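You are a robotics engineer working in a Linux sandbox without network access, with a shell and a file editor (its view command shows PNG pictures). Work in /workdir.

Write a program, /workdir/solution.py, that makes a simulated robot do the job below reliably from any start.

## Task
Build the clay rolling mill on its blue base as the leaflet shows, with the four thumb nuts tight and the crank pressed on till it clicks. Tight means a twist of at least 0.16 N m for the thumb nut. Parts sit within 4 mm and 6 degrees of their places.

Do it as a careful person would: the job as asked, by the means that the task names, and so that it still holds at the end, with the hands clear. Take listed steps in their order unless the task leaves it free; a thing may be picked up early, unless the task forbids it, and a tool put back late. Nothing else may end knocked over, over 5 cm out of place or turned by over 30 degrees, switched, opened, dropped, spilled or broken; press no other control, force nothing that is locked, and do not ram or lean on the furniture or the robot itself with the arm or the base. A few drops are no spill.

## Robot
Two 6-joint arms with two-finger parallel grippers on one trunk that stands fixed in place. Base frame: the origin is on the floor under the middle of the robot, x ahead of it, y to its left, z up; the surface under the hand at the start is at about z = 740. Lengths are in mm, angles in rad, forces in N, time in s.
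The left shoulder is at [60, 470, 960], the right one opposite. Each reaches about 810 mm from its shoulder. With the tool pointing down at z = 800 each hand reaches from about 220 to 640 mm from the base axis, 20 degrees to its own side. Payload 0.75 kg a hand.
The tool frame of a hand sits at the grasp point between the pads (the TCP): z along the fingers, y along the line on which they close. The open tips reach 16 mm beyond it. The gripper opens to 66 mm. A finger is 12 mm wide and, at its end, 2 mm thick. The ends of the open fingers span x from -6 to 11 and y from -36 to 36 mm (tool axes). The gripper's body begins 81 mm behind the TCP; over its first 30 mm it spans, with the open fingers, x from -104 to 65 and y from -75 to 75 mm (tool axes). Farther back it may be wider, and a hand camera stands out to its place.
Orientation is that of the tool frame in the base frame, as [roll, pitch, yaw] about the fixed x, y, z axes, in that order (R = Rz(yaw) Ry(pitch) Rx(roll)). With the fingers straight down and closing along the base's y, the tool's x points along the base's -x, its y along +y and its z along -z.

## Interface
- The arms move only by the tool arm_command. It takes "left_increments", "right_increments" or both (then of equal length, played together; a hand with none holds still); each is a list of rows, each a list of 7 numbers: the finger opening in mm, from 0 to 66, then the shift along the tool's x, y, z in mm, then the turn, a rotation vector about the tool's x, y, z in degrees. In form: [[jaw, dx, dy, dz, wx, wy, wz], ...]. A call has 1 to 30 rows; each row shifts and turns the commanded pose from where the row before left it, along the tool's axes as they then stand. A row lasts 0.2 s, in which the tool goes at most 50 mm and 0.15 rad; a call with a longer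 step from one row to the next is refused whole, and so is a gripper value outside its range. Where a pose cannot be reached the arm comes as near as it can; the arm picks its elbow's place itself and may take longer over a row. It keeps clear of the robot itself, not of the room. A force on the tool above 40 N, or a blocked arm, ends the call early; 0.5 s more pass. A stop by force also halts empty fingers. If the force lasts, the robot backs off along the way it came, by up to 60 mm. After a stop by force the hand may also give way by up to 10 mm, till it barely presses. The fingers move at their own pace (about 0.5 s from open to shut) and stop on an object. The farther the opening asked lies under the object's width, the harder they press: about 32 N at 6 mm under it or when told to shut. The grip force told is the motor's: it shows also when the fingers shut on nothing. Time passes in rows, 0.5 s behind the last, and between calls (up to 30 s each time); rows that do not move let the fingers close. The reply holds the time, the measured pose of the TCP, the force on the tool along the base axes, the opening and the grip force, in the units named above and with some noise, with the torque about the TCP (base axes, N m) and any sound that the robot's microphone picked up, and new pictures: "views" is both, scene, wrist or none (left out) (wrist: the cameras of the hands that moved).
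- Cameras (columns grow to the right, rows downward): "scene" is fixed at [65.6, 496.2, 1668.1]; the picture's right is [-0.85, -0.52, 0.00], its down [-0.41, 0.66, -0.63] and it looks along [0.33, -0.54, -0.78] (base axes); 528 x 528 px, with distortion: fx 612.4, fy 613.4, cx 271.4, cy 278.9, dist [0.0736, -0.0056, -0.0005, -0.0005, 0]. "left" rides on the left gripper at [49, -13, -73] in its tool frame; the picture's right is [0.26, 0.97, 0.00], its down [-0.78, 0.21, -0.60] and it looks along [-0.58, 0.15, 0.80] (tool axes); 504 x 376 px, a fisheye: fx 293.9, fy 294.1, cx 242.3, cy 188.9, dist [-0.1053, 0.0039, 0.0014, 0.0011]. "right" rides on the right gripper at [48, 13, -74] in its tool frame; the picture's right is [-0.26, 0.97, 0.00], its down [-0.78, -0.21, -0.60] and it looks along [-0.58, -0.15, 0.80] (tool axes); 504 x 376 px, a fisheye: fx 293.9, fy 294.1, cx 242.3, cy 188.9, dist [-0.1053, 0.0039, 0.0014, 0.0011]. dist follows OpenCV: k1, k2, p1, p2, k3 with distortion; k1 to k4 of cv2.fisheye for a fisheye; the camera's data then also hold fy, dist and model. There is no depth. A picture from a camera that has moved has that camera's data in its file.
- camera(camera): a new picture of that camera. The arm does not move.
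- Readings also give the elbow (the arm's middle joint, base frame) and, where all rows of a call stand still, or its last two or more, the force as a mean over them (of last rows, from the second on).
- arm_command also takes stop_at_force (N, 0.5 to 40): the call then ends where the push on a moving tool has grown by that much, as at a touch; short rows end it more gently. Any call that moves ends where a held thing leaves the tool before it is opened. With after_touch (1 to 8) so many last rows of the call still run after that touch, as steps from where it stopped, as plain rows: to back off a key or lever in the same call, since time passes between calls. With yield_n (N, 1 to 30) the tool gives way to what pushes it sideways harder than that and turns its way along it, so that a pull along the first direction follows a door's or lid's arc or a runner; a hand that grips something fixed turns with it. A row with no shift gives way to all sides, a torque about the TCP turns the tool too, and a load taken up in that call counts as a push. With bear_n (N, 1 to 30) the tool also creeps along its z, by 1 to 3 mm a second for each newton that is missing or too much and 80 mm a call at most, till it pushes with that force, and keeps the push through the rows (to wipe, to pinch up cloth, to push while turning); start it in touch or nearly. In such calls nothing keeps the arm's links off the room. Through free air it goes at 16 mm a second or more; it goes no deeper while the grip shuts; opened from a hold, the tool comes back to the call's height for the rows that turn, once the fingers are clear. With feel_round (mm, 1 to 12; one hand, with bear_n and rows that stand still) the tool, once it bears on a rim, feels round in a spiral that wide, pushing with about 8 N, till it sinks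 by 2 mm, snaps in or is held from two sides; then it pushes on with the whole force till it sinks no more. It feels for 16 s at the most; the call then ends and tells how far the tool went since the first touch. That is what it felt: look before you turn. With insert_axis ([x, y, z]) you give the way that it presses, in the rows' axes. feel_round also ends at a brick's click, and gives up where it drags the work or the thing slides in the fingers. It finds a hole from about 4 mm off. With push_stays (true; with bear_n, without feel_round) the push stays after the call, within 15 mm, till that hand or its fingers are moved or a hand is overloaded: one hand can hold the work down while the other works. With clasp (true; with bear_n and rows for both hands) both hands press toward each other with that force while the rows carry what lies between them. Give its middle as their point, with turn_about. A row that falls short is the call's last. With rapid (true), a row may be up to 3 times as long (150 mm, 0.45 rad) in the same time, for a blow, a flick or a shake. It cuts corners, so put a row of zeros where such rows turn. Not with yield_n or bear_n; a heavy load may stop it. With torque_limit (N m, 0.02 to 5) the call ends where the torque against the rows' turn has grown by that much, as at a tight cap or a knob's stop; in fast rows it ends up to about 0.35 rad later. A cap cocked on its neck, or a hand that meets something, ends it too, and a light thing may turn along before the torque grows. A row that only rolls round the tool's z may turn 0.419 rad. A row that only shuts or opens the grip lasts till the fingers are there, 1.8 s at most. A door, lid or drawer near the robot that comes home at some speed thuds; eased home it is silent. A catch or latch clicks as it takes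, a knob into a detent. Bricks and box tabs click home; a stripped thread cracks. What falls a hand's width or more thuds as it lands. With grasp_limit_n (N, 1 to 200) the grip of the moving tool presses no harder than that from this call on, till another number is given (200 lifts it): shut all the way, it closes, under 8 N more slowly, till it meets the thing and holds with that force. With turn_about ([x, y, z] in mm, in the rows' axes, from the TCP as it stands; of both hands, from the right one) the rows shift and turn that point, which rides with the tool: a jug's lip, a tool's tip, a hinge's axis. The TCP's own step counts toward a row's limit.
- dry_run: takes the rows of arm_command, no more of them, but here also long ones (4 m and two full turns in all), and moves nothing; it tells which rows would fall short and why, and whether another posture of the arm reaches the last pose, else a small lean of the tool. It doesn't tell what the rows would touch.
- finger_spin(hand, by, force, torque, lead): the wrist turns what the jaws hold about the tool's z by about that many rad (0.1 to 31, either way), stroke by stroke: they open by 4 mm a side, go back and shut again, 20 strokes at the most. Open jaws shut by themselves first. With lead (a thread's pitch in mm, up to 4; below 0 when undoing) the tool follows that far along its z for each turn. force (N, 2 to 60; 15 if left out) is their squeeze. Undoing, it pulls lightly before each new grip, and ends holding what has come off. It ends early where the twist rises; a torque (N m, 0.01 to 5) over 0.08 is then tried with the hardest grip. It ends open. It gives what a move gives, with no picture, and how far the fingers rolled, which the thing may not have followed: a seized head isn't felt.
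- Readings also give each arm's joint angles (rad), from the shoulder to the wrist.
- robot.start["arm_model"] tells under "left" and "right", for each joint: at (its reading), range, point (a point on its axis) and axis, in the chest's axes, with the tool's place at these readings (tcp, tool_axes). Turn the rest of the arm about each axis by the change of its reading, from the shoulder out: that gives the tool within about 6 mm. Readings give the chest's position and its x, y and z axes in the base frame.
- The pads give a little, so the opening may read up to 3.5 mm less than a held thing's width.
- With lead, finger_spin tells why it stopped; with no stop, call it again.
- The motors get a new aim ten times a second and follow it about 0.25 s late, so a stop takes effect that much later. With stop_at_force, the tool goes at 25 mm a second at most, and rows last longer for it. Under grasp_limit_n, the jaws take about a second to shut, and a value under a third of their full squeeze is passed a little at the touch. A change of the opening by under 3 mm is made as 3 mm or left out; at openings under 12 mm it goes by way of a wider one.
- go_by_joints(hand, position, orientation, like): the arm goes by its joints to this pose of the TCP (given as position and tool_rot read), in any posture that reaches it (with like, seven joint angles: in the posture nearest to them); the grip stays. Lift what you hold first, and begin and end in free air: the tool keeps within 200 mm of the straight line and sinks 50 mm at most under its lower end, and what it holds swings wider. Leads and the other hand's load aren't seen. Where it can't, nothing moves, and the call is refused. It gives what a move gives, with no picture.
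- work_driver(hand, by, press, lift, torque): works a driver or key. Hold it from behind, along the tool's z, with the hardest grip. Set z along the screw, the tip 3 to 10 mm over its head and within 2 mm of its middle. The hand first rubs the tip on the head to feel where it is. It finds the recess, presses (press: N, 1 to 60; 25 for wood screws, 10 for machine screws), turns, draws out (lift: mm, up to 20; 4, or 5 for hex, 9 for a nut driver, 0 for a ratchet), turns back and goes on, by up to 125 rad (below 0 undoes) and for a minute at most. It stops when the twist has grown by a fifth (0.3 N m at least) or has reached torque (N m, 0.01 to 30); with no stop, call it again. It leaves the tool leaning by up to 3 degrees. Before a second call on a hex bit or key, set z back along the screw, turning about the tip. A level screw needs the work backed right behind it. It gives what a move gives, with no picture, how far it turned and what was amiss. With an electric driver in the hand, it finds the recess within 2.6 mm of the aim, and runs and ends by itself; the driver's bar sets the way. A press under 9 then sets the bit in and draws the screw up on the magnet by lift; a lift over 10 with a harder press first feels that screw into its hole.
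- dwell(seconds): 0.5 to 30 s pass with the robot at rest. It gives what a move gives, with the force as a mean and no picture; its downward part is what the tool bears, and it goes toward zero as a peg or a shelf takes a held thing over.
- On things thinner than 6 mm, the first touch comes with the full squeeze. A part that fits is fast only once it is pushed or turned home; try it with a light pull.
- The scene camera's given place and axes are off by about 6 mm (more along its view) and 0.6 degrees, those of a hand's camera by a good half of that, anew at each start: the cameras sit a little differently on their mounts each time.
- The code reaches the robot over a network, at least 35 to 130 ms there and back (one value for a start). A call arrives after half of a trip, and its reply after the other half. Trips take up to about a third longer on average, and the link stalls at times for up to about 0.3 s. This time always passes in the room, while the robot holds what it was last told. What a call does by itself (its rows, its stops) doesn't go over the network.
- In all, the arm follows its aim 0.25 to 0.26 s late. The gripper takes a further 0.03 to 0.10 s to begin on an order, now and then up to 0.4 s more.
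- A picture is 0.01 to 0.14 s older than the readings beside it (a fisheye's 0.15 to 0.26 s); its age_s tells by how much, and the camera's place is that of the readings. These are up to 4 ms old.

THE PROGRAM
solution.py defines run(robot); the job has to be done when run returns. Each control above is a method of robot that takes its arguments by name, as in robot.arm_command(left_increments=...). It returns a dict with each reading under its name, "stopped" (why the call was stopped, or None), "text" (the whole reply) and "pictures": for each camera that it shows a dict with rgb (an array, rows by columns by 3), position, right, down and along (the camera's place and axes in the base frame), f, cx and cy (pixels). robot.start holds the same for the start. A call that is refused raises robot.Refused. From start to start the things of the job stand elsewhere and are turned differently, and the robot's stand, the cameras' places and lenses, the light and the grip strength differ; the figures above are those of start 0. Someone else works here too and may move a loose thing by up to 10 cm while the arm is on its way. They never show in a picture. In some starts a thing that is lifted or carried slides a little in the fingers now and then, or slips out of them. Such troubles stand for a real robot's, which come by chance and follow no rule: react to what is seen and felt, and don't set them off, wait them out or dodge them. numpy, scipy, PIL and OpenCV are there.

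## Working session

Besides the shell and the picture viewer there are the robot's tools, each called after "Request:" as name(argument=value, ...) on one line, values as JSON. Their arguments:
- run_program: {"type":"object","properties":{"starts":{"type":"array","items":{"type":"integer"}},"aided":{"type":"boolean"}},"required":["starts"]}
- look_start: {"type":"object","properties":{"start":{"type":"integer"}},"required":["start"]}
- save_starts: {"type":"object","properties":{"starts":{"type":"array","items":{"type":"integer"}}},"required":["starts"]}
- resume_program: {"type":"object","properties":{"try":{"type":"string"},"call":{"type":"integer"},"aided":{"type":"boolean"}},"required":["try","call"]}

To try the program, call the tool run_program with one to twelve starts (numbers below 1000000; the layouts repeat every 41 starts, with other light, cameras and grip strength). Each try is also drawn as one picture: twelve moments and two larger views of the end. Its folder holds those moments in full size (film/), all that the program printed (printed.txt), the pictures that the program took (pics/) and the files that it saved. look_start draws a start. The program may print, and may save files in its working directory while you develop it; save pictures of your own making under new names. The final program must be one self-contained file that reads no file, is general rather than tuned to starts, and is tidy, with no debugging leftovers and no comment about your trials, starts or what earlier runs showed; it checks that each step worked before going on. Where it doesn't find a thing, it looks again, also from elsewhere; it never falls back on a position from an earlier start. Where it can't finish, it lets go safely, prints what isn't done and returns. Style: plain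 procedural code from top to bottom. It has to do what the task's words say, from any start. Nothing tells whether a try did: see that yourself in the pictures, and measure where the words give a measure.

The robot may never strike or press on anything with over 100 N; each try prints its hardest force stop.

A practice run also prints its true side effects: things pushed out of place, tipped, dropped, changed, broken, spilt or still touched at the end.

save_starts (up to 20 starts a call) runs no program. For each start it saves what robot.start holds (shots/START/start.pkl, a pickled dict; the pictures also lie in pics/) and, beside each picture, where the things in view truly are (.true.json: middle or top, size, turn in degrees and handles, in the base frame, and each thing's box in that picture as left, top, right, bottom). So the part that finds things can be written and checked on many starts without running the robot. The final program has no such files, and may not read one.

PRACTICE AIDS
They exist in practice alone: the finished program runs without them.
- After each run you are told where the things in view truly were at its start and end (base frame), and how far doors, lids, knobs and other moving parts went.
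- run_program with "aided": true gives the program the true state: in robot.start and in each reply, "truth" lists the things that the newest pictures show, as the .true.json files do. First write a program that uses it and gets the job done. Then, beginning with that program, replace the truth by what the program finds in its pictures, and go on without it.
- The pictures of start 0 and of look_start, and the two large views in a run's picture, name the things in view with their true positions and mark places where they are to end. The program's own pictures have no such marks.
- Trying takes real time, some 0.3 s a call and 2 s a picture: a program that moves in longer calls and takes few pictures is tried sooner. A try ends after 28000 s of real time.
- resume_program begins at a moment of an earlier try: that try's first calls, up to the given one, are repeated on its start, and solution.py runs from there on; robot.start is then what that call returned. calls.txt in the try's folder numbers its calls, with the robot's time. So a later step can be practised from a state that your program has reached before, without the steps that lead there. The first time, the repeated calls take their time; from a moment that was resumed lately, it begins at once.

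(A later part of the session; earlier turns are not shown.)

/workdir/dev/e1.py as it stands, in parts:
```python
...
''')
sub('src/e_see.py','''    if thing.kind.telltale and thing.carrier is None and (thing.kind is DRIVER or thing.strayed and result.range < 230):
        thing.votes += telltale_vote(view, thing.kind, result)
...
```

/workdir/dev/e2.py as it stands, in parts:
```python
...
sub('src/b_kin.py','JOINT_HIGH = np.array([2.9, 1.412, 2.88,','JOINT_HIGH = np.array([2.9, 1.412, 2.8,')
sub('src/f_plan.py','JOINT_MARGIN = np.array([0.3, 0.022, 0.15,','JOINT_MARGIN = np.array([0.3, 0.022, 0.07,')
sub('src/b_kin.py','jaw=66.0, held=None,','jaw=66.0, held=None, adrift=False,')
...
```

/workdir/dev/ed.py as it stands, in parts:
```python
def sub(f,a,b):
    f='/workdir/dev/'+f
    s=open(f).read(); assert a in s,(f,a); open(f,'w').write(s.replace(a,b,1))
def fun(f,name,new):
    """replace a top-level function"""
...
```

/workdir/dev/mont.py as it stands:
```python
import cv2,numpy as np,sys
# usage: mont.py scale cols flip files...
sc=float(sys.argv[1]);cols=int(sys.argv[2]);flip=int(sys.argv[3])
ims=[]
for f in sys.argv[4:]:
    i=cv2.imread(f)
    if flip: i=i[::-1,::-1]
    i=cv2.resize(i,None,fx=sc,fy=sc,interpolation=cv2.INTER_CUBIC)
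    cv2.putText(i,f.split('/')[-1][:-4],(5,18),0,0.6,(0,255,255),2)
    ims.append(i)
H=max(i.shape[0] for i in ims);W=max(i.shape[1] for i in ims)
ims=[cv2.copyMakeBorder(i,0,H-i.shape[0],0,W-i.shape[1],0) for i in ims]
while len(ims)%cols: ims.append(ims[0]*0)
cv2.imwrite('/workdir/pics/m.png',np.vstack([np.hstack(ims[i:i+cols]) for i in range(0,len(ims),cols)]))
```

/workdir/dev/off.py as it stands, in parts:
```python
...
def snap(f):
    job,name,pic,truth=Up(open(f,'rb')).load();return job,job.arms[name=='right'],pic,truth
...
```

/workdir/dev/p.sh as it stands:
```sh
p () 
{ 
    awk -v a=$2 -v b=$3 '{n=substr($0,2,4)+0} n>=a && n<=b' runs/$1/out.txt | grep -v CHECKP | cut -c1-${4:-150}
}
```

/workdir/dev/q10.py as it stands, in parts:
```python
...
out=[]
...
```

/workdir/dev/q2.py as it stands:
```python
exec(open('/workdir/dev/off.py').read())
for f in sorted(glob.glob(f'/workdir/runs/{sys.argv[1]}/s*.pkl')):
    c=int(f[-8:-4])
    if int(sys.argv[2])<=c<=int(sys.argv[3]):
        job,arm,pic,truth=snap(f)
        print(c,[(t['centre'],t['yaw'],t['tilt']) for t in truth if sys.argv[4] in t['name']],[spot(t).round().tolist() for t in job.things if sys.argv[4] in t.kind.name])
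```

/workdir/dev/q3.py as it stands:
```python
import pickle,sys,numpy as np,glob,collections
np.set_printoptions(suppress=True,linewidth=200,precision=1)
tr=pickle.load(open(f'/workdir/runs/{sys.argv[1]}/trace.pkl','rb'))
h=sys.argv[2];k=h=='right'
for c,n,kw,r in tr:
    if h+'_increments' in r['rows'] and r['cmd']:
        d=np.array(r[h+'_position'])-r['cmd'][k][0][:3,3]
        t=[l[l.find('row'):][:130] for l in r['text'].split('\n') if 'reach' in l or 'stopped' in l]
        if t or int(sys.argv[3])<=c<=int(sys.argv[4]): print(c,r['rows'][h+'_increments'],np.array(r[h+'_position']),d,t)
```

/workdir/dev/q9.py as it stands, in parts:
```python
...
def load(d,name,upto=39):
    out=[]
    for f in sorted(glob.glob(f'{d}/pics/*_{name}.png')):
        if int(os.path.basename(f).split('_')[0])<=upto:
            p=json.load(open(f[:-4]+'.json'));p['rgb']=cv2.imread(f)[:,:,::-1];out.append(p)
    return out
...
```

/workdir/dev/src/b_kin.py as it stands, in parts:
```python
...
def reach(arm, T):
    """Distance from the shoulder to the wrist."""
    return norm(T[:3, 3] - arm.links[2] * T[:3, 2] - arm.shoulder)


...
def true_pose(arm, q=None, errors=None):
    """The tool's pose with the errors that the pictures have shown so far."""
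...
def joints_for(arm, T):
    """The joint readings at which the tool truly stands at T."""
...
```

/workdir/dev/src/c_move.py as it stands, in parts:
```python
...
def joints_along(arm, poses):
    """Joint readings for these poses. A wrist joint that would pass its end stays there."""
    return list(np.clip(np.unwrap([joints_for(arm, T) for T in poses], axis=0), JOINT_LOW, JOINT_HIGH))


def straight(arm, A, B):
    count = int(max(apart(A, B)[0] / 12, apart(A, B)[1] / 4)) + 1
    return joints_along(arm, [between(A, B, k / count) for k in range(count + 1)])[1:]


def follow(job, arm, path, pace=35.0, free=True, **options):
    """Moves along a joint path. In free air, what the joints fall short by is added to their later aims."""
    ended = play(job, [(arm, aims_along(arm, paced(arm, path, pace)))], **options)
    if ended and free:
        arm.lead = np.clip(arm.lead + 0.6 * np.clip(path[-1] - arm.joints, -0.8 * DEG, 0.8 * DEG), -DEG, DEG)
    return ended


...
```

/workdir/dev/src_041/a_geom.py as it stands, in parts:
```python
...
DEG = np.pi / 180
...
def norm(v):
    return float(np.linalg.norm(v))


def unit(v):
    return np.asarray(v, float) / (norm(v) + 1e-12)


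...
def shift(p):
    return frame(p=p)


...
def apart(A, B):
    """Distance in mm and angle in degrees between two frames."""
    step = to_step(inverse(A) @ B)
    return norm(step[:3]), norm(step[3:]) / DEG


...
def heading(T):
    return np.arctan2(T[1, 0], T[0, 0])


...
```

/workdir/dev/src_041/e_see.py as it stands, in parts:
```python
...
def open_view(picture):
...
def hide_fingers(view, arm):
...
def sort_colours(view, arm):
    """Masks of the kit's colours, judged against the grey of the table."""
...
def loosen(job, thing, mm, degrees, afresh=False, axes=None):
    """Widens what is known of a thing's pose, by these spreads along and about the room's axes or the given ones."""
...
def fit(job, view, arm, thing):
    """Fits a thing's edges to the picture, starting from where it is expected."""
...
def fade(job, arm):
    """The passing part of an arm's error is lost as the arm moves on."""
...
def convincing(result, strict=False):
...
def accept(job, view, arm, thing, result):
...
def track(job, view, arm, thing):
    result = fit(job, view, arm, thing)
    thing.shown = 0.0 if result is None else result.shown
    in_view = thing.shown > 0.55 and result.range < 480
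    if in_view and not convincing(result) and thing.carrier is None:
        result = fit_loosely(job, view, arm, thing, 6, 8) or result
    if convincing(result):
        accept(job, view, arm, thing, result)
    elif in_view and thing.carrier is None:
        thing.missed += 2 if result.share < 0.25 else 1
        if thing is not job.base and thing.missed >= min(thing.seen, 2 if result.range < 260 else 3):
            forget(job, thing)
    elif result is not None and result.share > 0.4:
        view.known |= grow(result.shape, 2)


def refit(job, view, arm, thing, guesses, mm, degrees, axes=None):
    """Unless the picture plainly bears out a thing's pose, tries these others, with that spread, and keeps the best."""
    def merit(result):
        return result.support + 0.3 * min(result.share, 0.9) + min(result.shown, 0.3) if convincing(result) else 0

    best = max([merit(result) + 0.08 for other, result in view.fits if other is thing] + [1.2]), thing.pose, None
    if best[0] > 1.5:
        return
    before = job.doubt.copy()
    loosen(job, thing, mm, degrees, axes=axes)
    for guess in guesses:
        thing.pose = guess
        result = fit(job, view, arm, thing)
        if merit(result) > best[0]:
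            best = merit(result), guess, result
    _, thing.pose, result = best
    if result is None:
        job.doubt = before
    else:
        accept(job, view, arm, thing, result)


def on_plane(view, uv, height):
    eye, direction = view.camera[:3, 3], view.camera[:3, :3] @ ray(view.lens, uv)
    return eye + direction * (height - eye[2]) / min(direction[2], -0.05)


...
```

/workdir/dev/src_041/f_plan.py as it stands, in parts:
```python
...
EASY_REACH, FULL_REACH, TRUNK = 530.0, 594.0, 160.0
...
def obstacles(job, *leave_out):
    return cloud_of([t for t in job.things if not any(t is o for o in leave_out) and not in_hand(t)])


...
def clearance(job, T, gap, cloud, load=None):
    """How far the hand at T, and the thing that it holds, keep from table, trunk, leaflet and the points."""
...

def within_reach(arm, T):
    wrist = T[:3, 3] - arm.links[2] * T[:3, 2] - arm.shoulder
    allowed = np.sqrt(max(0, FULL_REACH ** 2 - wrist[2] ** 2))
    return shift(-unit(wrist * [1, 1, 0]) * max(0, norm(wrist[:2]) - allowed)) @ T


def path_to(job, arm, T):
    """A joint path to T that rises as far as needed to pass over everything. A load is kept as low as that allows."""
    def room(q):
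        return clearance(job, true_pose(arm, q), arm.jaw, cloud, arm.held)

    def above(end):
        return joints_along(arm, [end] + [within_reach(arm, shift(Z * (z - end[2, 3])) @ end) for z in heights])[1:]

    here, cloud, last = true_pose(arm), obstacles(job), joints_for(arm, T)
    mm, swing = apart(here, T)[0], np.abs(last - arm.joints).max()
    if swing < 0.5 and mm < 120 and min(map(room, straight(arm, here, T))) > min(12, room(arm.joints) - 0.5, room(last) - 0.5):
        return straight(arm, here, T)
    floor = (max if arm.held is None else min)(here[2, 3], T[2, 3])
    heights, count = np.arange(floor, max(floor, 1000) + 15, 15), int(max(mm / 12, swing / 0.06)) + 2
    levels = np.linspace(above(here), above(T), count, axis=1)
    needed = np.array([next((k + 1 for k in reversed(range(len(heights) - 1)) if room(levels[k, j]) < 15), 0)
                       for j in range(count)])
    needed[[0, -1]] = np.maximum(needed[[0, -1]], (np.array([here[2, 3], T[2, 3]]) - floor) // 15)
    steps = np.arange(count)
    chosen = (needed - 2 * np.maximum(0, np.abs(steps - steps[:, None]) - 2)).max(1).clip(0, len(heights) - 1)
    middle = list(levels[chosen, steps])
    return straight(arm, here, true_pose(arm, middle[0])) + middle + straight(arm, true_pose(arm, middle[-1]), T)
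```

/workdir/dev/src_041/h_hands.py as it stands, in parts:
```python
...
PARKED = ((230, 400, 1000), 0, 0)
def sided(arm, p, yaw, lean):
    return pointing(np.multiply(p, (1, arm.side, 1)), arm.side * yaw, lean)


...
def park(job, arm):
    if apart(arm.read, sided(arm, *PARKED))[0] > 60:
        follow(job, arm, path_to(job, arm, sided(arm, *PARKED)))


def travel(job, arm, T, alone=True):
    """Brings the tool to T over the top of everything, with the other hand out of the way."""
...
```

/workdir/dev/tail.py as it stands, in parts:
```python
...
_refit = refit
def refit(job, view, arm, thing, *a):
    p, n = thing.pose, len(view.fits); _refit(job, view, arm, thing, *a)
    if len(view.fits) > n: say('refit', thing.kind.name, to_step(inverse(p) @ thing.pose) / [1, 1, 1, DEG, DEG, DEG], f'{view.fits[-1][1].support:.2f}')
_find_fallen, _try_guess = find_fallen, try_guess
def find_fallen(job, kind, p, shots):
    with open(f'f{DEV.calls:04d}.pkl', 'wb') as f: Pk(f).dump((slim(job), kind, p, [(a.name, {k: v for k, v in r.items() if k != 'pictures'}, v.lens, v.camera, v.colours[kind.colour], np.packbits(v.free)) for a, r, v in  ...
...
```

View /workdir/pics/m.png

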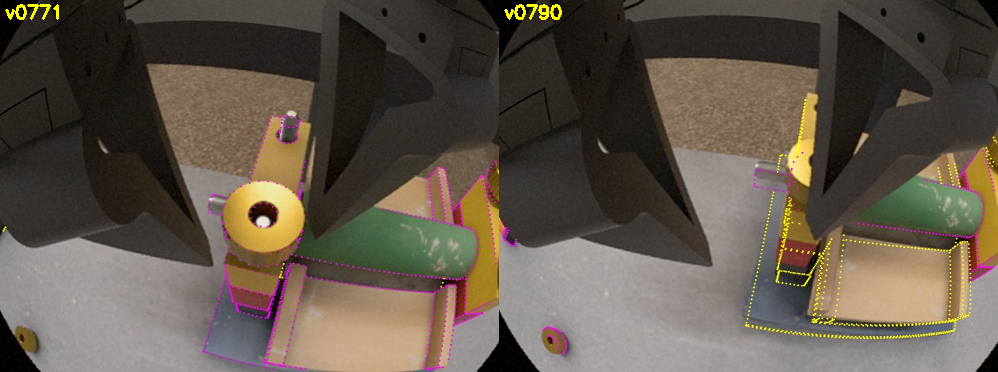

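```bash
cd /workdir; export OMP_NUM_THREADS=1; . dev/p.sh; p 041_start19 890 928 130 | sed 's/  */ /g' | tail -26; echo; p 041_start23 240 252 150| sed 's/  */ /g'; python3 dev/q2.py 041_start23 200 260 board | cut -c1-170 | tail -5; python3 dev/q2.py 041_start19 900 930 crank | cut -c1-120 | tail -7; ls runs/041_start19/v09[012]*
```

```text
[ 891] look r gap6.7 bas57:0.7/1.0/s0.6 spa61:0.9/1.0/s1.7 cap88:1.0/0.9/s1.9 cra91:1.0/0.9/s1.4 thu65:1.0/0.9/s0.9 thu89:1.
[ 893] settle [ 0.9 -0.3 -0. ] [-0. -0.2 -0.1] F [-0.6 -2. -7.4]
[ 894] look r gap6.7 bas57:0.7/0.7/s1.4 spa61:0.9/0.9/s1.5 cap88:1.0/0.9/s1.3 cra91:1.0/0.9/s1.0 thu65:0.9/0.8/s0.7 thu89:1.
[ 900] settle [-0.1 -0.2 0. ] [ 0.1 -0.5 0. ] F [3. 4.1 3.7]
[ 903] feed [364.4 -89.1 849.4] miss [ 0.5 -1.4 -0.8] [ 0.4 0.5 -0. ] F [ -7.1 -14.3 1.4]
[ 903] press_crank right seat:crank[ 0. -81. 83.]
[ 917] !! arm_command stopped: stopped in row 2 (right hand): the force on the tool passed its limit at 40 N (the reading 
[ 918] !! arm_command stopped: None | heard: snap / stops so far: 2, the hardest at 40 N
[ 920] grip r 14 gap 14.1 force 0.0
[ 923] look r gap14.1 
[ 925] look r gap65.9 
[ 927] look r gap65.9 
[ 927] FORGET crank#91@[350. -60. 823.]up[0.5 0. 0.9]v0.0
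[ 927] TROUBLE the crank does not sit in its place
[ 927] fill_seat seat:crank[ 0. -81. 83.]

[ 240] feed [343.7 21.1 793.6] miss [ 0. 0.3 -0.5] [-0. 0.1 0.4] F [-2.3 -0.7 3.8]
[ 241] grip l 38 gap 38.0 force 0.0
[ 244] look l gap38.0 bas76:1.0/0.9/s1.4 idl88:1.0/1.0/s1.4 bea81:1.0/0.9/s0.7 bea119:1.0/1.0/s2.4
[ 244] SEATED idle roller seen True [ 0.2 0.1 0.7 0.8 -0. -0.4]
[ 244] fill_seat seat:feed board[45. 0. 8.]
[ 244] take feed board#85@[ 601. -116. 740.] way(right c5.5 lean30 at[ 0. -48.2 70. ] jaw66)
[ 247] look r gap66.0 bas76:1.0/0.9/s2.4 thu109:1.0/0.9/s1.4
[ 247] TROUBLE the feed board is not where it was
[ 247] fill_seat seat:feed board[45. 0. 8.]
[ 247] take feed board#107@[ 517. -231. 740.] way(right c3.6 lean-20 at[ 0. 0. 65.5] jaw66)
[ 249] look r gap66.0 fee107:1.0/1.0/s0.8 thu109:0.9/0.7/s1.0
[ 251] look r gap66.0 fee107:1.0/1.0/s0.8 cap80:1.0/1.0/s2.1
[ 252] settle [-0.5 -0.2 0.8] [0. 0. 0.1] F [-15.7 -9. 2.3]
247 [([641.0, -169.0, 760.0], -86.0, 71), ([503.0, -233.0, 775.0], 2.0, 0)] [[601.0, -116.0, 740.0], [517.0, -231.0, 740.0]]
249 [([641.0, -169.0, 760.0], -86.0, 71), ([503.0, -233.0, 775.0], 2.0, 0)] [[517.0, -231.0, 740.0]]
251 [([641.0, -169.0, 760.0], -86.0, 71), ([503.0, -233.0, 775.0], 2.0, 0)] [[517.0, -231.0, 740.0]]
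257 [([641.0, -169.0, 760.0], -86.0, 71), ([503.0, -231.0, 799.0], 2.0, 1)] [[518.0, -229.0, 764.0]]
260 [([641.0, -169.0, 760.0], -86.0, 71), ([382.0, 17.0, 810.0], 90.0, 1)] [[394.0, 20.0, 777.0]]
923 [([358.0, -62.0, 826.0], -2.0, 90)] [[350.0, -60.0, 823.0]]
925 [([358.0, -62.0, 826.0], -2.0, 90)] [[350.0, -60.0, 823.0]]
927 [([358.0, -62.0, 826.0], -2.0, 90)] [[350.0, -60.0, 823.0]]
929 [([358.0, -62.0, 826.0], -2.0, 90)] []
runs/041_start19/v0923.jpg
runs/041_start19/v0925.jpg
runs/041_start19/v0927.jpg
runs/041_start19/v0929.jpg
```

```bash
cd /workdir; export OMP_NUM_THREADS=1; python3 dev/q2.py 041_start23 40 247 board | grep -E "\(\[(5[6-9]|6)" | cut -c1-100 | sed -n '1p;$p;x;$p' ; python3 dev/q2.py 041_start23 150 247 board | grep -E "\(\[(5[6-9]|6)" | cut -c1-60 | tail -4; python3 dev/q3.py 041_start19 right 903 921 | awk '$1>=903' | cut -c1-60 | tr '\n' ';'; cd runs; python3 ../dev/mont.py 0.66 2 0 041_start19/v0894.jpg 041_start19/v0923.jpg 041_start19/v0925.jpg 041_start23/v0247.jpg
```

```text
41 [([587.0, -119.0, 775.0], -107.0, 0), ([503.0, -233.0, 775.0], 2.0, 0)] [[598.0, -116.0, 740.0], 
247 [([641.0, -169.0, 760.0], -86.0, 71), ([503.0, -233.0, 775.0], 2.0, 0)] [[601.0, -116.0, 740.0],
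244 [([587.0, -119.0, 775.0], -107.0, 0), ([503.0, -233.0, 775.0], 2.0, 0)] [[600.0, -116.0, 740.0],
225 [([587.0, -119.0, 775.0], -107.0, 0), ([503.0, -233.0, 7
228 [([587.0, -119.0, 775.0], -107.0, 0), ([503.0, -233.0, 7
244 [([587.0, -119.0, 775.0], -107.0, 0), ([503.0, -233.0, 7
247 [([641.0, -169.0, 760.0], -86.0, 71), ([503.0, -233.0, 7
903 1 [358.6 -83.5 848.4] [ 1.6 -4.1  3.7] [];904 1 [358.6 -80.5 848.1] [ 1.6 -2.8  3.8] [];905 1 [358.7 -78.3 847.8] [ 1.6 -2.3  3.6] [];906 1 [358.9 -77.4 847.8] [ 1.7 -3.2  3.6] [];907 2 [358.8 -76.5 849.7] [ 2.  -9.1 -6.3] [];908 2 [358.9 -76.3 849.9] [  3.3 -12.2  -7.3] [];909 2 [359.2 -76.1 850.3] [  4.7 -14.4  -8. ] [];910 2 [359.4 -75.8 850.5] [  6.1 -16.6  -9. ] [];911 2 [359.5 -75.7 850.5] [  7.4 -19.1 -10.1] [];912 2 [359.4 -75.6 850.6] [  8.5 -21.3 -11.2] [];913 2 [359.5 -75.4 850.5] [  9.8 -23.5 -12.5] [];914 2 [359.6 -75.2 850.6] [ 11.1 -25.7 -13.6] [];915 2 [358.6 -73.5 850.8] [ 11.4 -26.4 -14.5] [];916 2 [353.  -65.9 850.8] [  7.2 -23.  -15.8] [];917 2 [355.4 -63.  848.9] [ 11.6 -30.5 -19.1] ['row 2 (right;918 2 [347.7 -52.6 851.8] [  5.5 -24.8 -17.5] [];919 1 [347.4 -53.9 849.7] [-0.3 -1.3 -2.1] [];920 1 [347.1 -54.8 849.5] [-0.6 -2.2 -2.3] [];921 6 [342.9 -59.3 881.6] [ 0.8 -1.8 -6.6] [];
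```

View /workdir/pics/m.png

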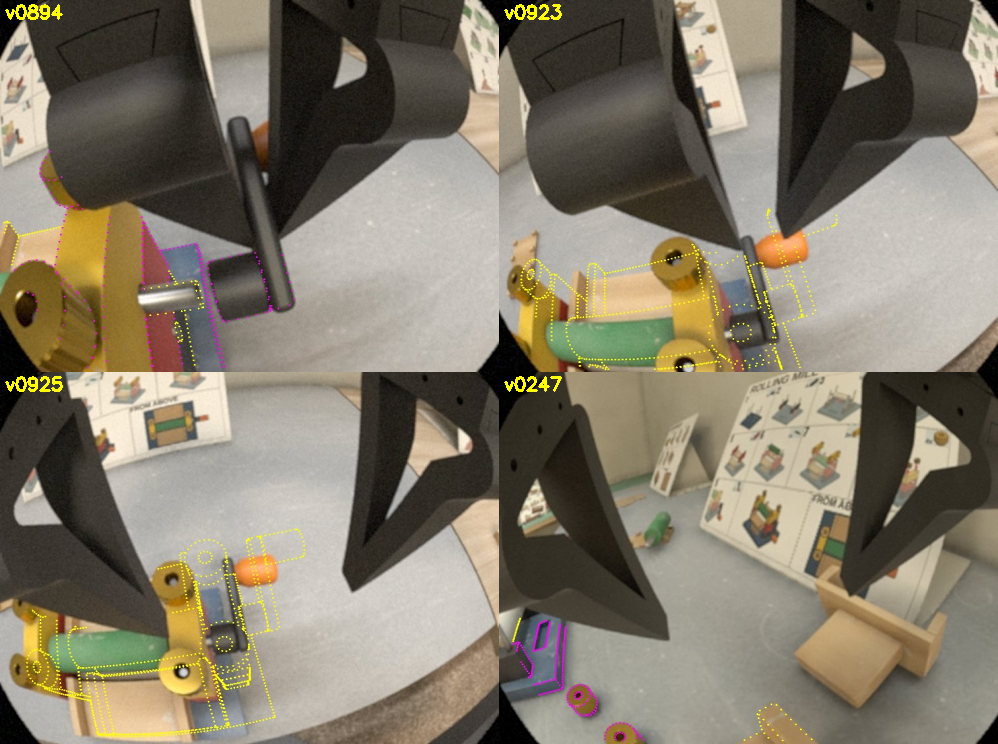

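```bash
cd /workdir; export OMP_NUM_THREADS=1; python3 - <<'E'
import pickle,glob,re,numpy as np
tr=pickle.load(open('runs/041_start23/trace.pkl','rb'))
for c,n,kw,r in tr:
    if 244<=c<=247: print(c,r['rows'],r['clock'],r['right_position'],r['right_contact_force'],r.get('heard'))
for f in sorted(glob.glob('runs/03[56]_*/out.txt')+glob.glob('runs/041_*/out.txt')):
    m=[int(l[1:5]) for l in open(f) if 'press_crank right' in l]
    if not m: continue
    tr=pickle.load(open(f.replace('out.txt','trace.pkl'),'rb'));P=[(c,r) for c,n,kw,r in tr if c>m[0] and r['rows'].get('right_increments')==2]
    ck=[c for c,n,kw,r in tr if c>m[0] and r.get('heard')]
    if P and ck:
        Q=[r for c,r in P if c<=ck[0]]
        if Q: print(f[5:-8],4+2*len(Q),'N',round(Q[-1]['right_position'][1]-Q[0]['right_position'][1]),'mm',end='; ')
E
echo; grep -E "TROUBLE" runs/036_start23/out.txt | head -3; python3 dev/q2.py 036_start23 40 400 board | grep -E "\(\[(5[6-9]|6)" | cut -c1-45 | uniq -f1 | head -5; ls runs/041_start23/film | tr '\n' ' '
```

```text
244 {'left_increments': 1} 399.3 [218.6, -406.0, 995.4] [1.7, 1.3, -1.1] None
245 {'left_increments': 20} 404.5 [218.6, -406.0, 995.5] [2.6, 0.7, -0.5] None
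246 {'right_increments': 18} 408.9 [557.5, -190.4, 851.0] [-0.7, -0.5, 4.2] None
247 {'right_increments': 1} 409.7 [556.8, -190.1, 850.2] [-5.0, -1.4, 3.4] None
035_start11 18 N 2 mm; 035_start12 20 N 2 mm; 035_start5 18 N 1 mm; 035_start6 18 N 2 mm; 035_start7 18 N 2 mm; 035_start8 18 N 2 mm; 035_start9 18 N 2 mm; 036_start13 18 N 2 mm; 036_start14 16 N 1 mm; 036_start16 16 N 1 mm; 036_start21 18 N 2 mm; 036_start22 18 N 2 mm; 036_start23 18 N 2 mm; 041_start10 14 N 1 mm; 041_start17 18 N 2 mm; 041_start19 28 N 24 mm; 041_start20 20 N 1 mm; 041_start3 18 N 2 mm; 
[ 404]       TROUBLE the base is not where it was
[ 428]       TROUBLE the base is not where it was
[ 452]       TROUBLE the base is not where it was
41 [([587.0, -119.0, 775.0], -107.0, 0), ([50
100 [([587.0, -119.0, 775.0], -107.0, 0), ([5
253 [([584.0, -119.0, 799.0], -106.0, 1), ([5
00_0s.png 01_22s.png 02_51s.png 03_114s.png 04_141s.png 05_178s.png 06_228s.png 07_282s.png 08_354s.png 09_470s.png 10_586s.png 11_700s.png 
```

```bash
cd /workdir/dev; export OMP_NUM_THREADS=1; cat > e4.py <<'E'
from ed import *
fun('src/f_plan.py','within_reach','''def within_reach(arm, T, limit=FULL_REACH):
    wrist = T[:3, 3] - arm.links[2] * T[:3, 2] - arm.shoulder
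    allowed = np.sqrt(max(0, limit ** 2 - wrist[2] ** 2))
    return shift(-unit(wrist * [1, 1, 0]) * max(0, norm(wrist[:2]) - allowed)) @ T


def column(arm, T, heights):
    """Joint readings at these heights over T: plumb above it as far as the arm reaches."""
    limit = max(FULL_REACH, reach(arm, T))
    return joints_along(arm, [T] + [within_reach(arm, shift(Z * (z - T[2, 3])) @ T, limit) for z in heights])[1:]
''')
fun('src/f_plan.py','path_to','''def path_to(job, arm, T):
    """A joint path to T that rises as far as needed to pass over everything. A load is kept as low as that allows."""
    def room(q):
        return clearance(job, true_pose(arm, q), arm.jaw, cloud, arm.held)

    here, cloud, last = true_pose(arm), obstacles(job), joints_for(arm, T)
    mm, swing, direct = apart(here, T)[0], np.abs(last - arm.joints).max(), straight(arm, here, T)
    if swing < 0.5 and mm < 120 and min(map(room, direct)) > min(12, room(arm.joints) - 0.5, room(last) - 0.5):
        return direct
    floor = (max if arm.held is None else min)(here[2, 3], T[2, 3])
    heights, count = np.arange(floor, max(floor, 1000) + 15, 15), int(max(mm / 12, swing / 0.06)) + 2
    levels = np.linspace(column(arm, here, heights), column(arm, T, heights), count, axis=1)
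    needed = np.array([next((k + 1 for k in reversed(range(len(heights) - 1)) if room(levels[k, j]) < 15), 0)
                       for j in range(count)])
    needed[[0, -1]] = np.maximum(needed[[0, -1]], (np.array([here[2, 3], T[2, 3]]) - floor) // 15)
    steps = np.arange(count)
    chosen = (needed - 2 * np.maximum(0, np.abs(steps - steps[:, None]) - 2)).max(1).clip(0, len(heights) - 1)
    up, down = (column(arm, end, np.linspace(end[2, 3], heights[chosen[k]], 12)) for end, k in ((here, 0), (T, -1)))
    return up + list(levels[chosen, steps]) + down[::-1]
''')
sub('src/h_hands.py','''        follow(job, arm, path_to(job, arm, sided(arm, *PARKED)))
''','''        travel(job, arm, sided(arm, *PARKED), alone=False)
''')
sub('src/e_see.py','''    in_view = thing.shown > 0.55 and result.range < 480
''','''    if thing is job.base and thing.shown > 0.12 and refit(job, view, arm, thing, [thing.pose], (7, 7, 0), (0, 0, 3), rival=result):
        return
    in_view = thing.shown > 0.55 and result.range < 480
''')
fun('src/e_see.py','refit','''def merit(result):
    return result.support + 0.3 * min(result.share, 0.9) + min(result.shown, 0.3) if convincing(result) else 0


def refit(job, view, arm, thing, guesses, mm, degrees, axes=None, rival=None):
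    """Unless the picture plainly bears out a thing's pose, tries these others, with that spread, and keeps the best."""
    rivals = [rival] + [result for other, result in view.fits if other is thing]
    best = max(max(map(merit, rivals)) + 0.08, 1.2), thing.pose, None
    if best[0] > 1.5:
        return False
    before = job.doubt.copy()
    loosen(job, thing, mm, degrees, axes=axes)
    for guess in guesses:
        thing.pose = guess
        result = fit(job, view, arm, thing)
        if merit(result) > best[0]:
            best = merit(result), guess, result
    _, thing.pose, result = best
    if result is None:
        job.doubt = before
    else:
        accept(job, view, arm, thing, result)
    return result is not None
''')
sub('tail.py','''def refit(job, view, arm, thing, *a):
    p, n = thing.pose, len(view.fits); _refit(job, view, arm, thing, *a)
''','''def refit(job, view, arm, thing, *a, **kw):
    p, n = thing.pose, len(view.fits); r = _refit(job, view, arm, thing, *a, **kw)
''')
sub('tail.py','''f'{view.fits[-1][1].support:.2f}')
''','''f'{view.fits[-1][1].support:.2f}')
    return r
''')
E
python3 e4.py; grep -n "merit" src/ef_fallen.py | head -3; cat > g4.py <<'E'
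exec(open('/workdir/dev/off.py').read())
_refit=refit
def refit(job,view,arm,thing,*a,**kw):
    p=thing.pose;r=_refit(job,view,arm,thing,*a,**kw)
    if r: ri=kw['rival'];q=view.fits[-1][1];print(TAG,'moved',(thing.pose-p)[:2,3].round(1),round((heading(thing.pose)-heading(p))/DEG,1),f'sup {ri.support:.2f}->{q.support:.2f} shown {q.shown:.2f} s{q.surprise:.1f}',[(t['centre'][:2],t['yaw']) for t in TR if 'base' in t['name']],p[:2,3].round())
    return r
n=0
for a in sys.argv[1:]:
  for f in sorted(glob.glob(f'/workdir/runs/{a}.pkl')):
    job,arm,pic,TR=snap(f);TAG=f[14:-4];n+=1
    view=open_view(pic);view.known,view.fits=np.zeros_like(view.free),[];hide_fingers(view,arm);sort_colours(view,arm);fade(job,arm);track(job,view,arm,job.base)
print(n)
E
python3 g4.py '041_start18/s01[678]?' '041_start15/s02[45]?' '041_start15/s0790' '041_start15/s080?' '041_start19/s092?'; echo normal; time python3 g4.py '041_start3/s*' '041_start10/s*' '041_start17/s*' '041_start20/s*' '035_start[5-9]/s*' | tail -25
```

```text
69:    thing, merits = add_thing(job, kind, T, 3, 5), [0.0]
76:            merits.append(likeness(view, kind, result) - 0.12 * propped)
88:    return sum(merits)
041_start18/s0163 moved [-3.7  9.6] -0.8 sup 0.75->1.00 shown 0.29 s1.7 [([339.0, 38.0], -91.0)] [336.  30.]
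041_start18/s0178 moved [-3.3  9.8] -1.0 sup 0.75->0.86 shown 0.22 s1.9 [([339.0, 38.0], -91.0)] [336.  31.]
041_start18/s0181 moved [-4.   9.3] -0.8 sup 0.52->0.78 shown 0.43 s1.9 [([339.0, 38.0], -91.0)] [335.  31.]
041_start18/s0183 moved [-2.6  9.6] -0.9 sup 0.52->0.89 shown 0.22 s1.7 [([339.0, 38.0], -91.0)] [336.  31.]
041_start15/s0251 moved [ -6.3 -12.9] -0.8 sup 0.27->0.98 shown 0.37 s2.2 [([381.0, -32.0], -91.0)] [389. -21.]
041_start15/s0804 moved [-2.8 -2.5] -2.3 sup 0.55->0.86 shown 0.30 s1.5 [([378.0, -35.0], -93.0)] [383. -33.]
041_start15/s0808 moved [-2.8 -2.8] -2.4 sup 0.39->0.95 shown 0.34 s1.2 [([378.0, -35.0], -93.0)] [383. -33.]
18
normal
041_start3/s0146 moved [-0.7  4.5] 0.1 sup 0.27->0.92 shown 0.37 s1.8 [([336.0, 43.0], -89.0)] [335.  41.]
041_start3/s0148 moved [-0.8  5. ] 0.2 sup 0.79->0.98 shown 0.73 s1.5 [([336.0, 43.0], -89.0)] [335.  41.]
041_start10/s0232 moved [ 4.5 -3.5] 0.2 sup 0.74->0.93 shown 0.20 s1.2 [] [336.  21.]
041_start17/s0262 moved [-0.3 -4.2] 1.7 sup 0.48->0.89 shown 0.15 s1.4 [] [340.  21.]
041_start17/s0269 moved [ 0.1 -3.7] 1.7 sup 0.70->0.91 shown 0.14 s1.3 [] [340.  21.]
035_start7/s0642 moved [-2.2 -0.6] -0.1 sup 0.79->0.97 shown 0.24 s1.8 [([339.0, -17.0], -90.0)] [337. -14.]
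035_start7/s0649 moved [-1.2  0.6] 0.6 sup 0.59->0.89 shown 0.21 s2.6 [([339.0, -17.0], -90.0)] [337. -14.]
1289
real	1m7.028s
user	1m5.160s
sys	0m1.030s
```

```bash
cd /workdir && wc -l dev/src/*.py && cat dev/src/i_task.py
```

```text
    92 dev/src/a_geom.py
    83 dev/src/b_kin.py
   167 dev/src/c_move.py
   129 dev/src/d_kit.py
   619 dev/src/e_see.py
   105 dev/src/ef_fallen.py
   338 dev/src/f_plan.py
   164 dev/src/g_order.py
   245 dev/src/h_hands.py
   367 dev/src/i_task.py
  2309 total


# ---------------------------------------------------------------- the job

def both_to(job, poses, pace=6.0):
    """Moves both tools at once, in step, on straight lines."""
    count = int(max(apart(arm.aim, T)[0] for arm, T in zip(job.arms, poses)) / pace) + 1
    moves = []
    for arm, T in zip(job.arms, poses):
        path = [joints_for(arm, between(arm.aim, T, (k + 1) / count)) for k in range(count)]
        moves.append((arm, aims_along(arm, path)))
        arm.aim = T
    return play(job, moves)


def draw_base(job, route):
    """Takes the base by its two near studs and slides it along the route."""
    holds = [stud_hold(job, arm, route) for arm in job.arms]
    if any(hold is None for hold in holds):
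        raise Trouble("the hands cannot get at the base's studs")
    for arm, hold in zip(job.arms, holds):
        arm.jaw = 26.0
        travel(job, arm, backed(place_of(job.base) @ hold, 75), alone=arm is job.arms[0])
        look(job, arm)
        need_mill(job)
        if apart(route[0], place_of(job.base))[0] > 15:
            return
        glide(job, arm, backed(place_of(job.base) @ hold, 40))
        settle(job, arm, backed(place_of(job.base) @ hold, 40), 1.5)
        glide(job, arm, place_of(job.base) @ hold, 8)
        settle(job, arm, place_of(job.base) @ hold, 1.0)
    for arm in job.arms:
        grip(job, arm, 0)
        arm.aim = true_pose(arm)
    if all(near_width(arm, 8) for arm in job.arms):
        aimed = here = upright(job.base)
        holds = [inverse(here) @ true_pose(arm) for arm in job.arms]
        for goal in route[1:]:
            for _ in range(9):
                miss = goal[:3, 3] - here[:3, 3]
                if norm(miss) < 4 and abs(heading(here)) < 1.5 * DEG or apart(aimed, here)[0] > 45:
                    break
                aimed = shift(miss * min(1, 45 / norm(miss))) @ aimed @ spin(-0.6 * Z * heading(here))
                ended = both_to(job, [aimed @ hold for hold in holds])
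                left, right = (true_pose(arm)[:3, 3] for arm in job.arms)
                across = [holds[0][:3, 3] - holds[1][:3, 3], left - right]
                R = turn(Z * np.diff([np.arctan2(v[1], v[0]) for v in across])[0])
                middle = (left + right - R @ (holds[0][:3, 3] + holds[1][:3, 3])) / 2
                here = frame(R, [*middle[:2], TABLE])
                if not ended:
                    aimed = here
                    for arm in job.arms:
                        arm.aim = true_pose(arm)
        both_to(job, [true_pose(arm) for arm in job.arms])
        put_on_table(job, job.base, here, 5, 3)
    for arm in job.arms:
        grip(job, arm, 26)
    for arm in job.arms:
        glide(job, arm, backed(true_pose(arm), 75))
        look(job, arm)
    for arm in job.arms:
        park(job, arm)


def persist(job, tries, step, *arguments):
    """Repeats a step till it tells that it is done. After a mishap it starts anew from what is seen."""
    trouble = Trouble("it takes too many steps")
    for _ in range(tries):
        try:
            empty_hands(job)
            if step(job, *arguments):
                return
        except Lost:
            raise
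        except Trouble as mishap:
            trouble = mishap
    raise trouble


def bring_base_near(job):
    """One step toward having the base where both hands can work on it upright."""
    find_base(job)
    if job.route is None or apart(job.route[0], place_of(job.base))[0] > 15:
        job.route = route_for_base(job)
    if awkwardness(job, upright(job.base)) < awkwardness(job, job.route[-1]) + 1.5:
        return True
    for kind in KINDS[1:]:
        search(job, kind, lambda: all_there(job, kind))
    way = next_clearing(job, job.route)
    if way is None:
        draw_base(job, job.route)
    else:
        move_part(job, way)
    return False


# ---------------------------------------------------------------- fitting the parts

ROLL_END, PITCH, TIGHT = 2.8, 1.25, 0.3


def tool_for(job, arm, seat, distance_out):
    """Where the tool stands when the part that it holds is that far from its seat."""
    return place_of(job.base) @ shift(seat.out * distance_out) @ seat.goal @ inverse(arm.held.pose)


def way_left(job, seat, thing):
    return seat.out @ (inverse(place_of(job.base)) @ place_of(thing) - seat.goal)[:3, 3]


def aim_at_seat(job, arm, seat):
    """Chooses how the held part is to sit, from how it lies in the fingers now."""
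    way = way_to_fit(job, arm, seat, place_of(job.base), inverse(arm.held.pose), arm.width, obstacles(job), 2.5)
    if way.cost == np.inf:
        raise Trouble(f"the {seat.kind.name} cannot be fitted as it is held")
    seat.goal, seat.drop = inverse(place_of(job.base)) @ way.goal, way.drop


def start_part(job, arm, seat):
    """Brings the held part onto its studs or its shaft, or into its grooves. Tells how far it has still to go."""
    depth = 9 if seat.kind in (NUT, CRANK) else max(seat.drop, seat.entry - 14)
    u, v = across(seat.out)
    for aside in (0 * u, 0 * u, u, -u, v, -v):
        glide(job, arm, tool_for(job, arm, seat, seat.entry + 5), 8)
        settle(job, arm, tool_for(job, arm, seat, seat.entry + 5), 1.0, arm.held.pose[:3, 3], tries=5)
        check_hand(job, arm)
        aside = shift(1.5 * aside)
        settle(job, arm, aside @ tool_for(job, arm, seat, seat.entry + 4), 0.4, arm.held.pose[:3, 3])
        if feed(job, arm, aside @ tool_for(job, arm, seat, depth), 3, out=place_of(job.base)[:3, :3] @ seat.out) < 3.5:
            return depth
    glide(job, arm, tool_for(job, arm, seat, seat.entry + 22), 8)
    raise Trouble(f"the {seat.kind.name} does not go in")


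def tuck_board(job, arm, seat):
    """Dips one corner of the board's foot into the pocket, slides it into the pocket's corner and stands the board up."""
    def tipped(corner, share, inset, depth):
        low = seat.pose[:3, 3] + corner * (9.5, 29.5, 0)
        tilt = spin(share * np.array([-2.5 * corner[1], 5 * corner[0], 0]) * DEG, low)
        aside = shift((1.1 - inset) * corner + (seat.entry - depth) * Z)
        return place_of(job.base) @ aside @ tilt @ seat.goal @ inverse(arm.held.pose)

    corners = sorted((np.array([s, t, 0]) for s in PAIR for t in PAIR), key=lambda c: strain(arm, tipped(c, 1, 3, -5), 2.5))
    for corner in corners[0], corners[0], corners[1]:
        glide(job, arm, tipped(corner, 1, 3, -6), 8)
        settle(job, arm, tipped(corner, 1, 3, -6), 1.0, arm.held.pose[:3, 3], tries=5)
        check_hand(job, arm)
        settle(job, arm, tipped(corner, 1, 3, -3), 0.5, arm.held.pose[:3, 3])
        for stage in (1, 3, 3), (1, -2, 4.5), (0.6, -0.5, 7.5), (0, 1.1, 8.5):
            feed(job, arm, tipped(corner, *stage), 2)
        check_hand(job, arm)
        if way_left(job, seat, arm.held) < 3:
            return 0
    glide(job, arm, tool_for(job, arm, seat, seat.entry + 22), 8)
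    raise Trouble(f"the {seat.kind.name} does not go in")


def hand_over(job, arm, seat, pose):
    """From now on the base carries the seat's part."""
    arm.held, seat.part = None, seat.part or arm.held
    seat.part.carrier, seat.part.pose = job.base, pose
    loosen(job, seat.part, (0.7, 0.7, 1.5), 0.7, afresh=True)


def lower_part(job, arm, seat, depth):
    """Lowers a block, a roller or a board and lets it go. A block is kept outward, where it passes the roller's end."""
    outward = place_of(job.base)[:3, 1] * np.sign(seat.pose[1, 3])
    for aside in (1.2, 3, 4.5):
        short = 0
        while depth > seat.drop and short < 3.5:
            depth = max(seat.drop, depth - 30)
            short = feed(job, arm, shift(aside * outward) @ tool_for(job, arm, seat, depth), 8)
        if short < 3.5 or aside == 4.5:
            break
        depth += short + 8
        glide(job, arm, shift((aside + 1.5) * outward) @ tool_for(job, arm, seat, depth), 4, free=False)
    grip(job, arm, arm.width + 6)
    hand_over(job, arm, seat, seat.goal)
    glide(job, arm, backed(true_pose(arm), 25), 10)


def draw_tight(job, arm):
    """Turns a nut on in small steps. Tells whether the twist has come to TIGHT."""
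    twists = [0]
    while len(twists) < 12 and arm.joints[5] < ROLL_END + 0.1:
        roll(job, arm, joints_of(arm, arm.command)[5] + 3 * DEG)
        twists.append(job.reply[arm.name + "_torque"][2])
        if min(twists[-2:]) > TIGHT - 0.05 and max(twists[-2:]) > TIGHT:
            return True
    return False


def nut_height(seat):
    return seat.part.pose[2, 3] - seat.pose[2, 3]


def grip_nut(job, arm, seat):
    """Shuts the fingers, turned as they are, on the nut on its stud. Tells whether they hold it."""
    T = frame(true_pose(arm)[:3, :3], apply(place_of(job.base) @ seat.pose, Z * (nut_height(seat) + 20.5)))
    if apart(T, true_pose(arm))[0] > 6:
        glide(job, arm, T, 6)
    settle(job, arm, T, 1.2, slack=(0.5, 0.5, 0.8), tries=3)
    grip(job, arm, 0)
    return near_width(arm, 25)


def tighten(job, arm, seat, height):
    """Runs the nut that the fingers hold on its stud down the thread, stroke by stroke, and draws it tight."""
    for _ in range(16):
        before = arm.joints[5]
        met = not roll(job, arm, ROLL_END, 0.4 if height > 3.5 else 0.2, torque_limit=0.12)
        seat.tight = met and draw_tight(job, arm)
        height -= PITCH * (arm.joints[5] - before) / (2 * np.pi)
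        grip(job, arm, 37)
        arm.command = pose_of(arm, np.r_[joints_of(arm, arm.command)[:5], arm.joints[5]])
        hand_over(job, arm, seat, shift(Z * max(height, 0)) @ seat.pose)
        if seat.tight:
            return
        roll(job, arm, -ROLL_END)
        look(job, arm)
        height = nut_height(seat)
        if not grip_nut(job, arm, seat):
            break
    grip(job, arm, 37)


def press_crank(job, arm, seat):
    """Presses the crank along its shaft, straight and ever harder, till it clicks, and lets it go."""
    hub, inward, job.clicked = arm.held.pose[:3, 3], -place_of(job.base)[:3, :3] @ seat.out, False
    for _ in range(8):
        left = way_left(job, seat, arm.held)
        if left > 2 and not job.clicked:
            nudge(job, arm, correction(arm, tool_for(job, arm, seat, left - 2.5), hub, (0.5,) * 3)[0])
    for force in range(6, 32, 2):
        if not job.clicked:
            push(job, arm, tool_for(job, arm, seat, way_left(job, seat, arm.held)), hub, force * inward)
    play(job, [(arm, [arm.joints])])
    if not job.clicked:
        glide(job, arm, tool_for(job, arm, seat, seat.entry + 15), 5)
        raise Trouble("the crank does not click")
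    grip(job, arm, 14)
    hand_over(job, arm, seat, seat.goal)
    glide(job, arm, shift(-3 * Y) @ backed(true_pose(arm), 25), 8)


def sits(job, arm, seat):
    """Takes a look, and tells whether the part is in its seat rather than hung up above it or gone."""
    if seat.kind is CRANK:
        guesses = [seat.pose @ spin(Y * a * DEG) for a in range(0, 360, 12)]
    else:
        guesses = [shift(Z * up) @ seat.goal @ spin(7 * DEG * tilt)
                   for up in (0, 4, 8, 14, *range(20, int(seat.entry) + 5, 8)) for tilt in (0 * X, X, -X, Y, -Y)]
    refit(job, look(job, arm), arm, seat.part, guesses, 1.5, 3)
    off, axis = inverse(seat.goal) @ seat.part.pose, 1 if seat.kind in (IDLER, DRIVER, CRANK) else 2
    return just_seen(job, seat.part) and norm(off[:3, 3]) < 4.5 and off[axis, axis] > np.cos(6 * DEG)


def check_seat(job, arm, seat):
    """Draws the hand back and looks at a fitted part from up to three places. One that does not sit is loose again."""
    glide(job, arm, shift(Z * 30) @ true_pose(arm))
    thing, views = seat.part, views_of(job, spot(seat.part))[:2]
    while not sits(job, arm, seat):
        if not views:
            if not just_seen(job, thing):
                seat.part = None
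                forget(job, thing)
            elif seat.kind is not NUT:
                seat.part, thing.pose, thing.carrier = None, place_of(thing), None
                loosen(job, thing, 2, 2, afresh=True)
            raise Trouble(f"the {seat.kind.name} does not sit in its place")
        arm, T = views.pop(0)
        arm.jaw = 66.0
        travel(job, arm, T)
        hand_over(job, arm, seat, seat.goal)
    seat.done = seat.kind is not NUT or seat.tight


def fit_part(job, arm, seat):
    """Brings the held part to its seat, leaves it there and makes sure that it sits."""
    aim_at_seat(job, arm, seat)
    travel(job, arm, tool_for(job, arm, seat, seat.entry + 22))
    check_hand(job, arm)
    need_mill(job)
    aim_at_seat(job, arm, seat)
    depth = tuck_board(job, arm, seat) if seat.kind is BOARD else start_part(job, arm, seat)
    if seat.kind is NUT:
        tighten(job, arm, seat, 7.0)
    elif seat.kind is CRANK:
        press_crank(job, arm, seat)
    else:
        lower_part(job, arm, seat, depth)
    check_seat(job, arm, seat)


def return_to_seat(job, seat):
    """Goes back to a nut that is not tight, or sees whether a part that fell over its seat has dropped into it."""
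    site, cloud = place_of(job.base), obstacles(job, seat.part)
    _, arm, hold = fitting_holds(job, seat, site, cloud)[0]
    T = way_to_fit(job, arm, seat, site, hold.tool, hold.width, cloud).goal @ hold.tool
    arm.jaw, seat.goal = 42.0 if seat.kind is NUT else 66.0, seat.pose
    seat.part = seat.part or add_thing(job, seat.kind, seat.pose, 1, 1)
    hand_over(job, arm, seat, seat.pose)
    travel(job, arm, backed(T, 50))
    if seat.kind is NUT:
        sits(job, arm, seat)
        roll(job, arm, -ROLL_END)
        if just_seen(job, seat.part) and grip_nut(job, arm, seat):
            tighten(job, arm, seat, nut_height(seat))
        grip(job, arm, 37)
    check_seat(job, arm, seat)


def fill_seat(job, seat):
    """One step toward having a part in this seat."""
    fallen, job.fallen = job.fallen, None
    over_seat = fallen is seat.kind and norm((job.last_place[fallen.name] - apply(place_of(job.base), seat.pose[:3, 3]))[:2]) < 15
    if seat.part is not None or over_seat and seat.kind is not CRANK:
        return_to_seat(job, seat)
        return seat.done
    if fallen is not None:
        look_for(job, fallen, lambda: all_there(job, fallen), widely=False)
    if seat is job.seats[0] and not bring_base_near(job):
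        return False
    find_base(job)
    search(job, seat.kind, lambda: loose(job, seat.kind))
    thing = max(loose(job, seat.kind), key=lambda t: on_mill(job, t))
    site, cloud = place_of(job.base), obstacles(job, thing)
    fitting = fitting_holds(job, seat, site, cloud)
    way = direct_way(job, seat.kind, place_of(thing), [] if stance_of(thing).then else fitting, cloud)
    if way.cost < np.inf:
        take(job, thing, way)
        fit_part(job, way.arm, seat)
        return seat.done
    way = next_move(job, thing, fitting, mill_cloud(job, site, seat), GRID[:0])
    if way.cost == np.inf:
        thing.doubtful = not on_mill(job, thing)
        raise Trouble(f"no hand gets hold of the {seat.kind.name}")
    move_part(job, way)
    return False


def begin(robot):
    arms = [make_arm(robot.start, name) for name in ("left", "right")]
    return Record(robot=robot, arms=arms, seats=make_seats(), things=[], base=None, route=None, count=0, looks=0,
                  edge=195, leaflet=(700, 0), last_place={}, fallen=None, clicked=False,
                  watched=np.zeros(len(GRID)), bare=np.zeros(len(GRID)))


def clear_hands(job):
    for arm in job.arms:
        park(job, arm)
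    return True


def run(robot):
    job = begin(robot)
    try:
        persist(job, 3, survey)
        for seat in job.seats:
            if not seat.done:
                persist(job, 40 if seat is job.seats[0] else 14, fill_seat, seat)
    except Trouble as trouble:
        print(f"Stopped, as {trouble}. Not fitted:", ", ".join(seat.kind.name for seat in job.seats if not seat.done))
    try:
        persist(job, 3, clear_hands)
    except Trouble as trouble:
        print(f"The hands are not clear, as {trouble}.")
```

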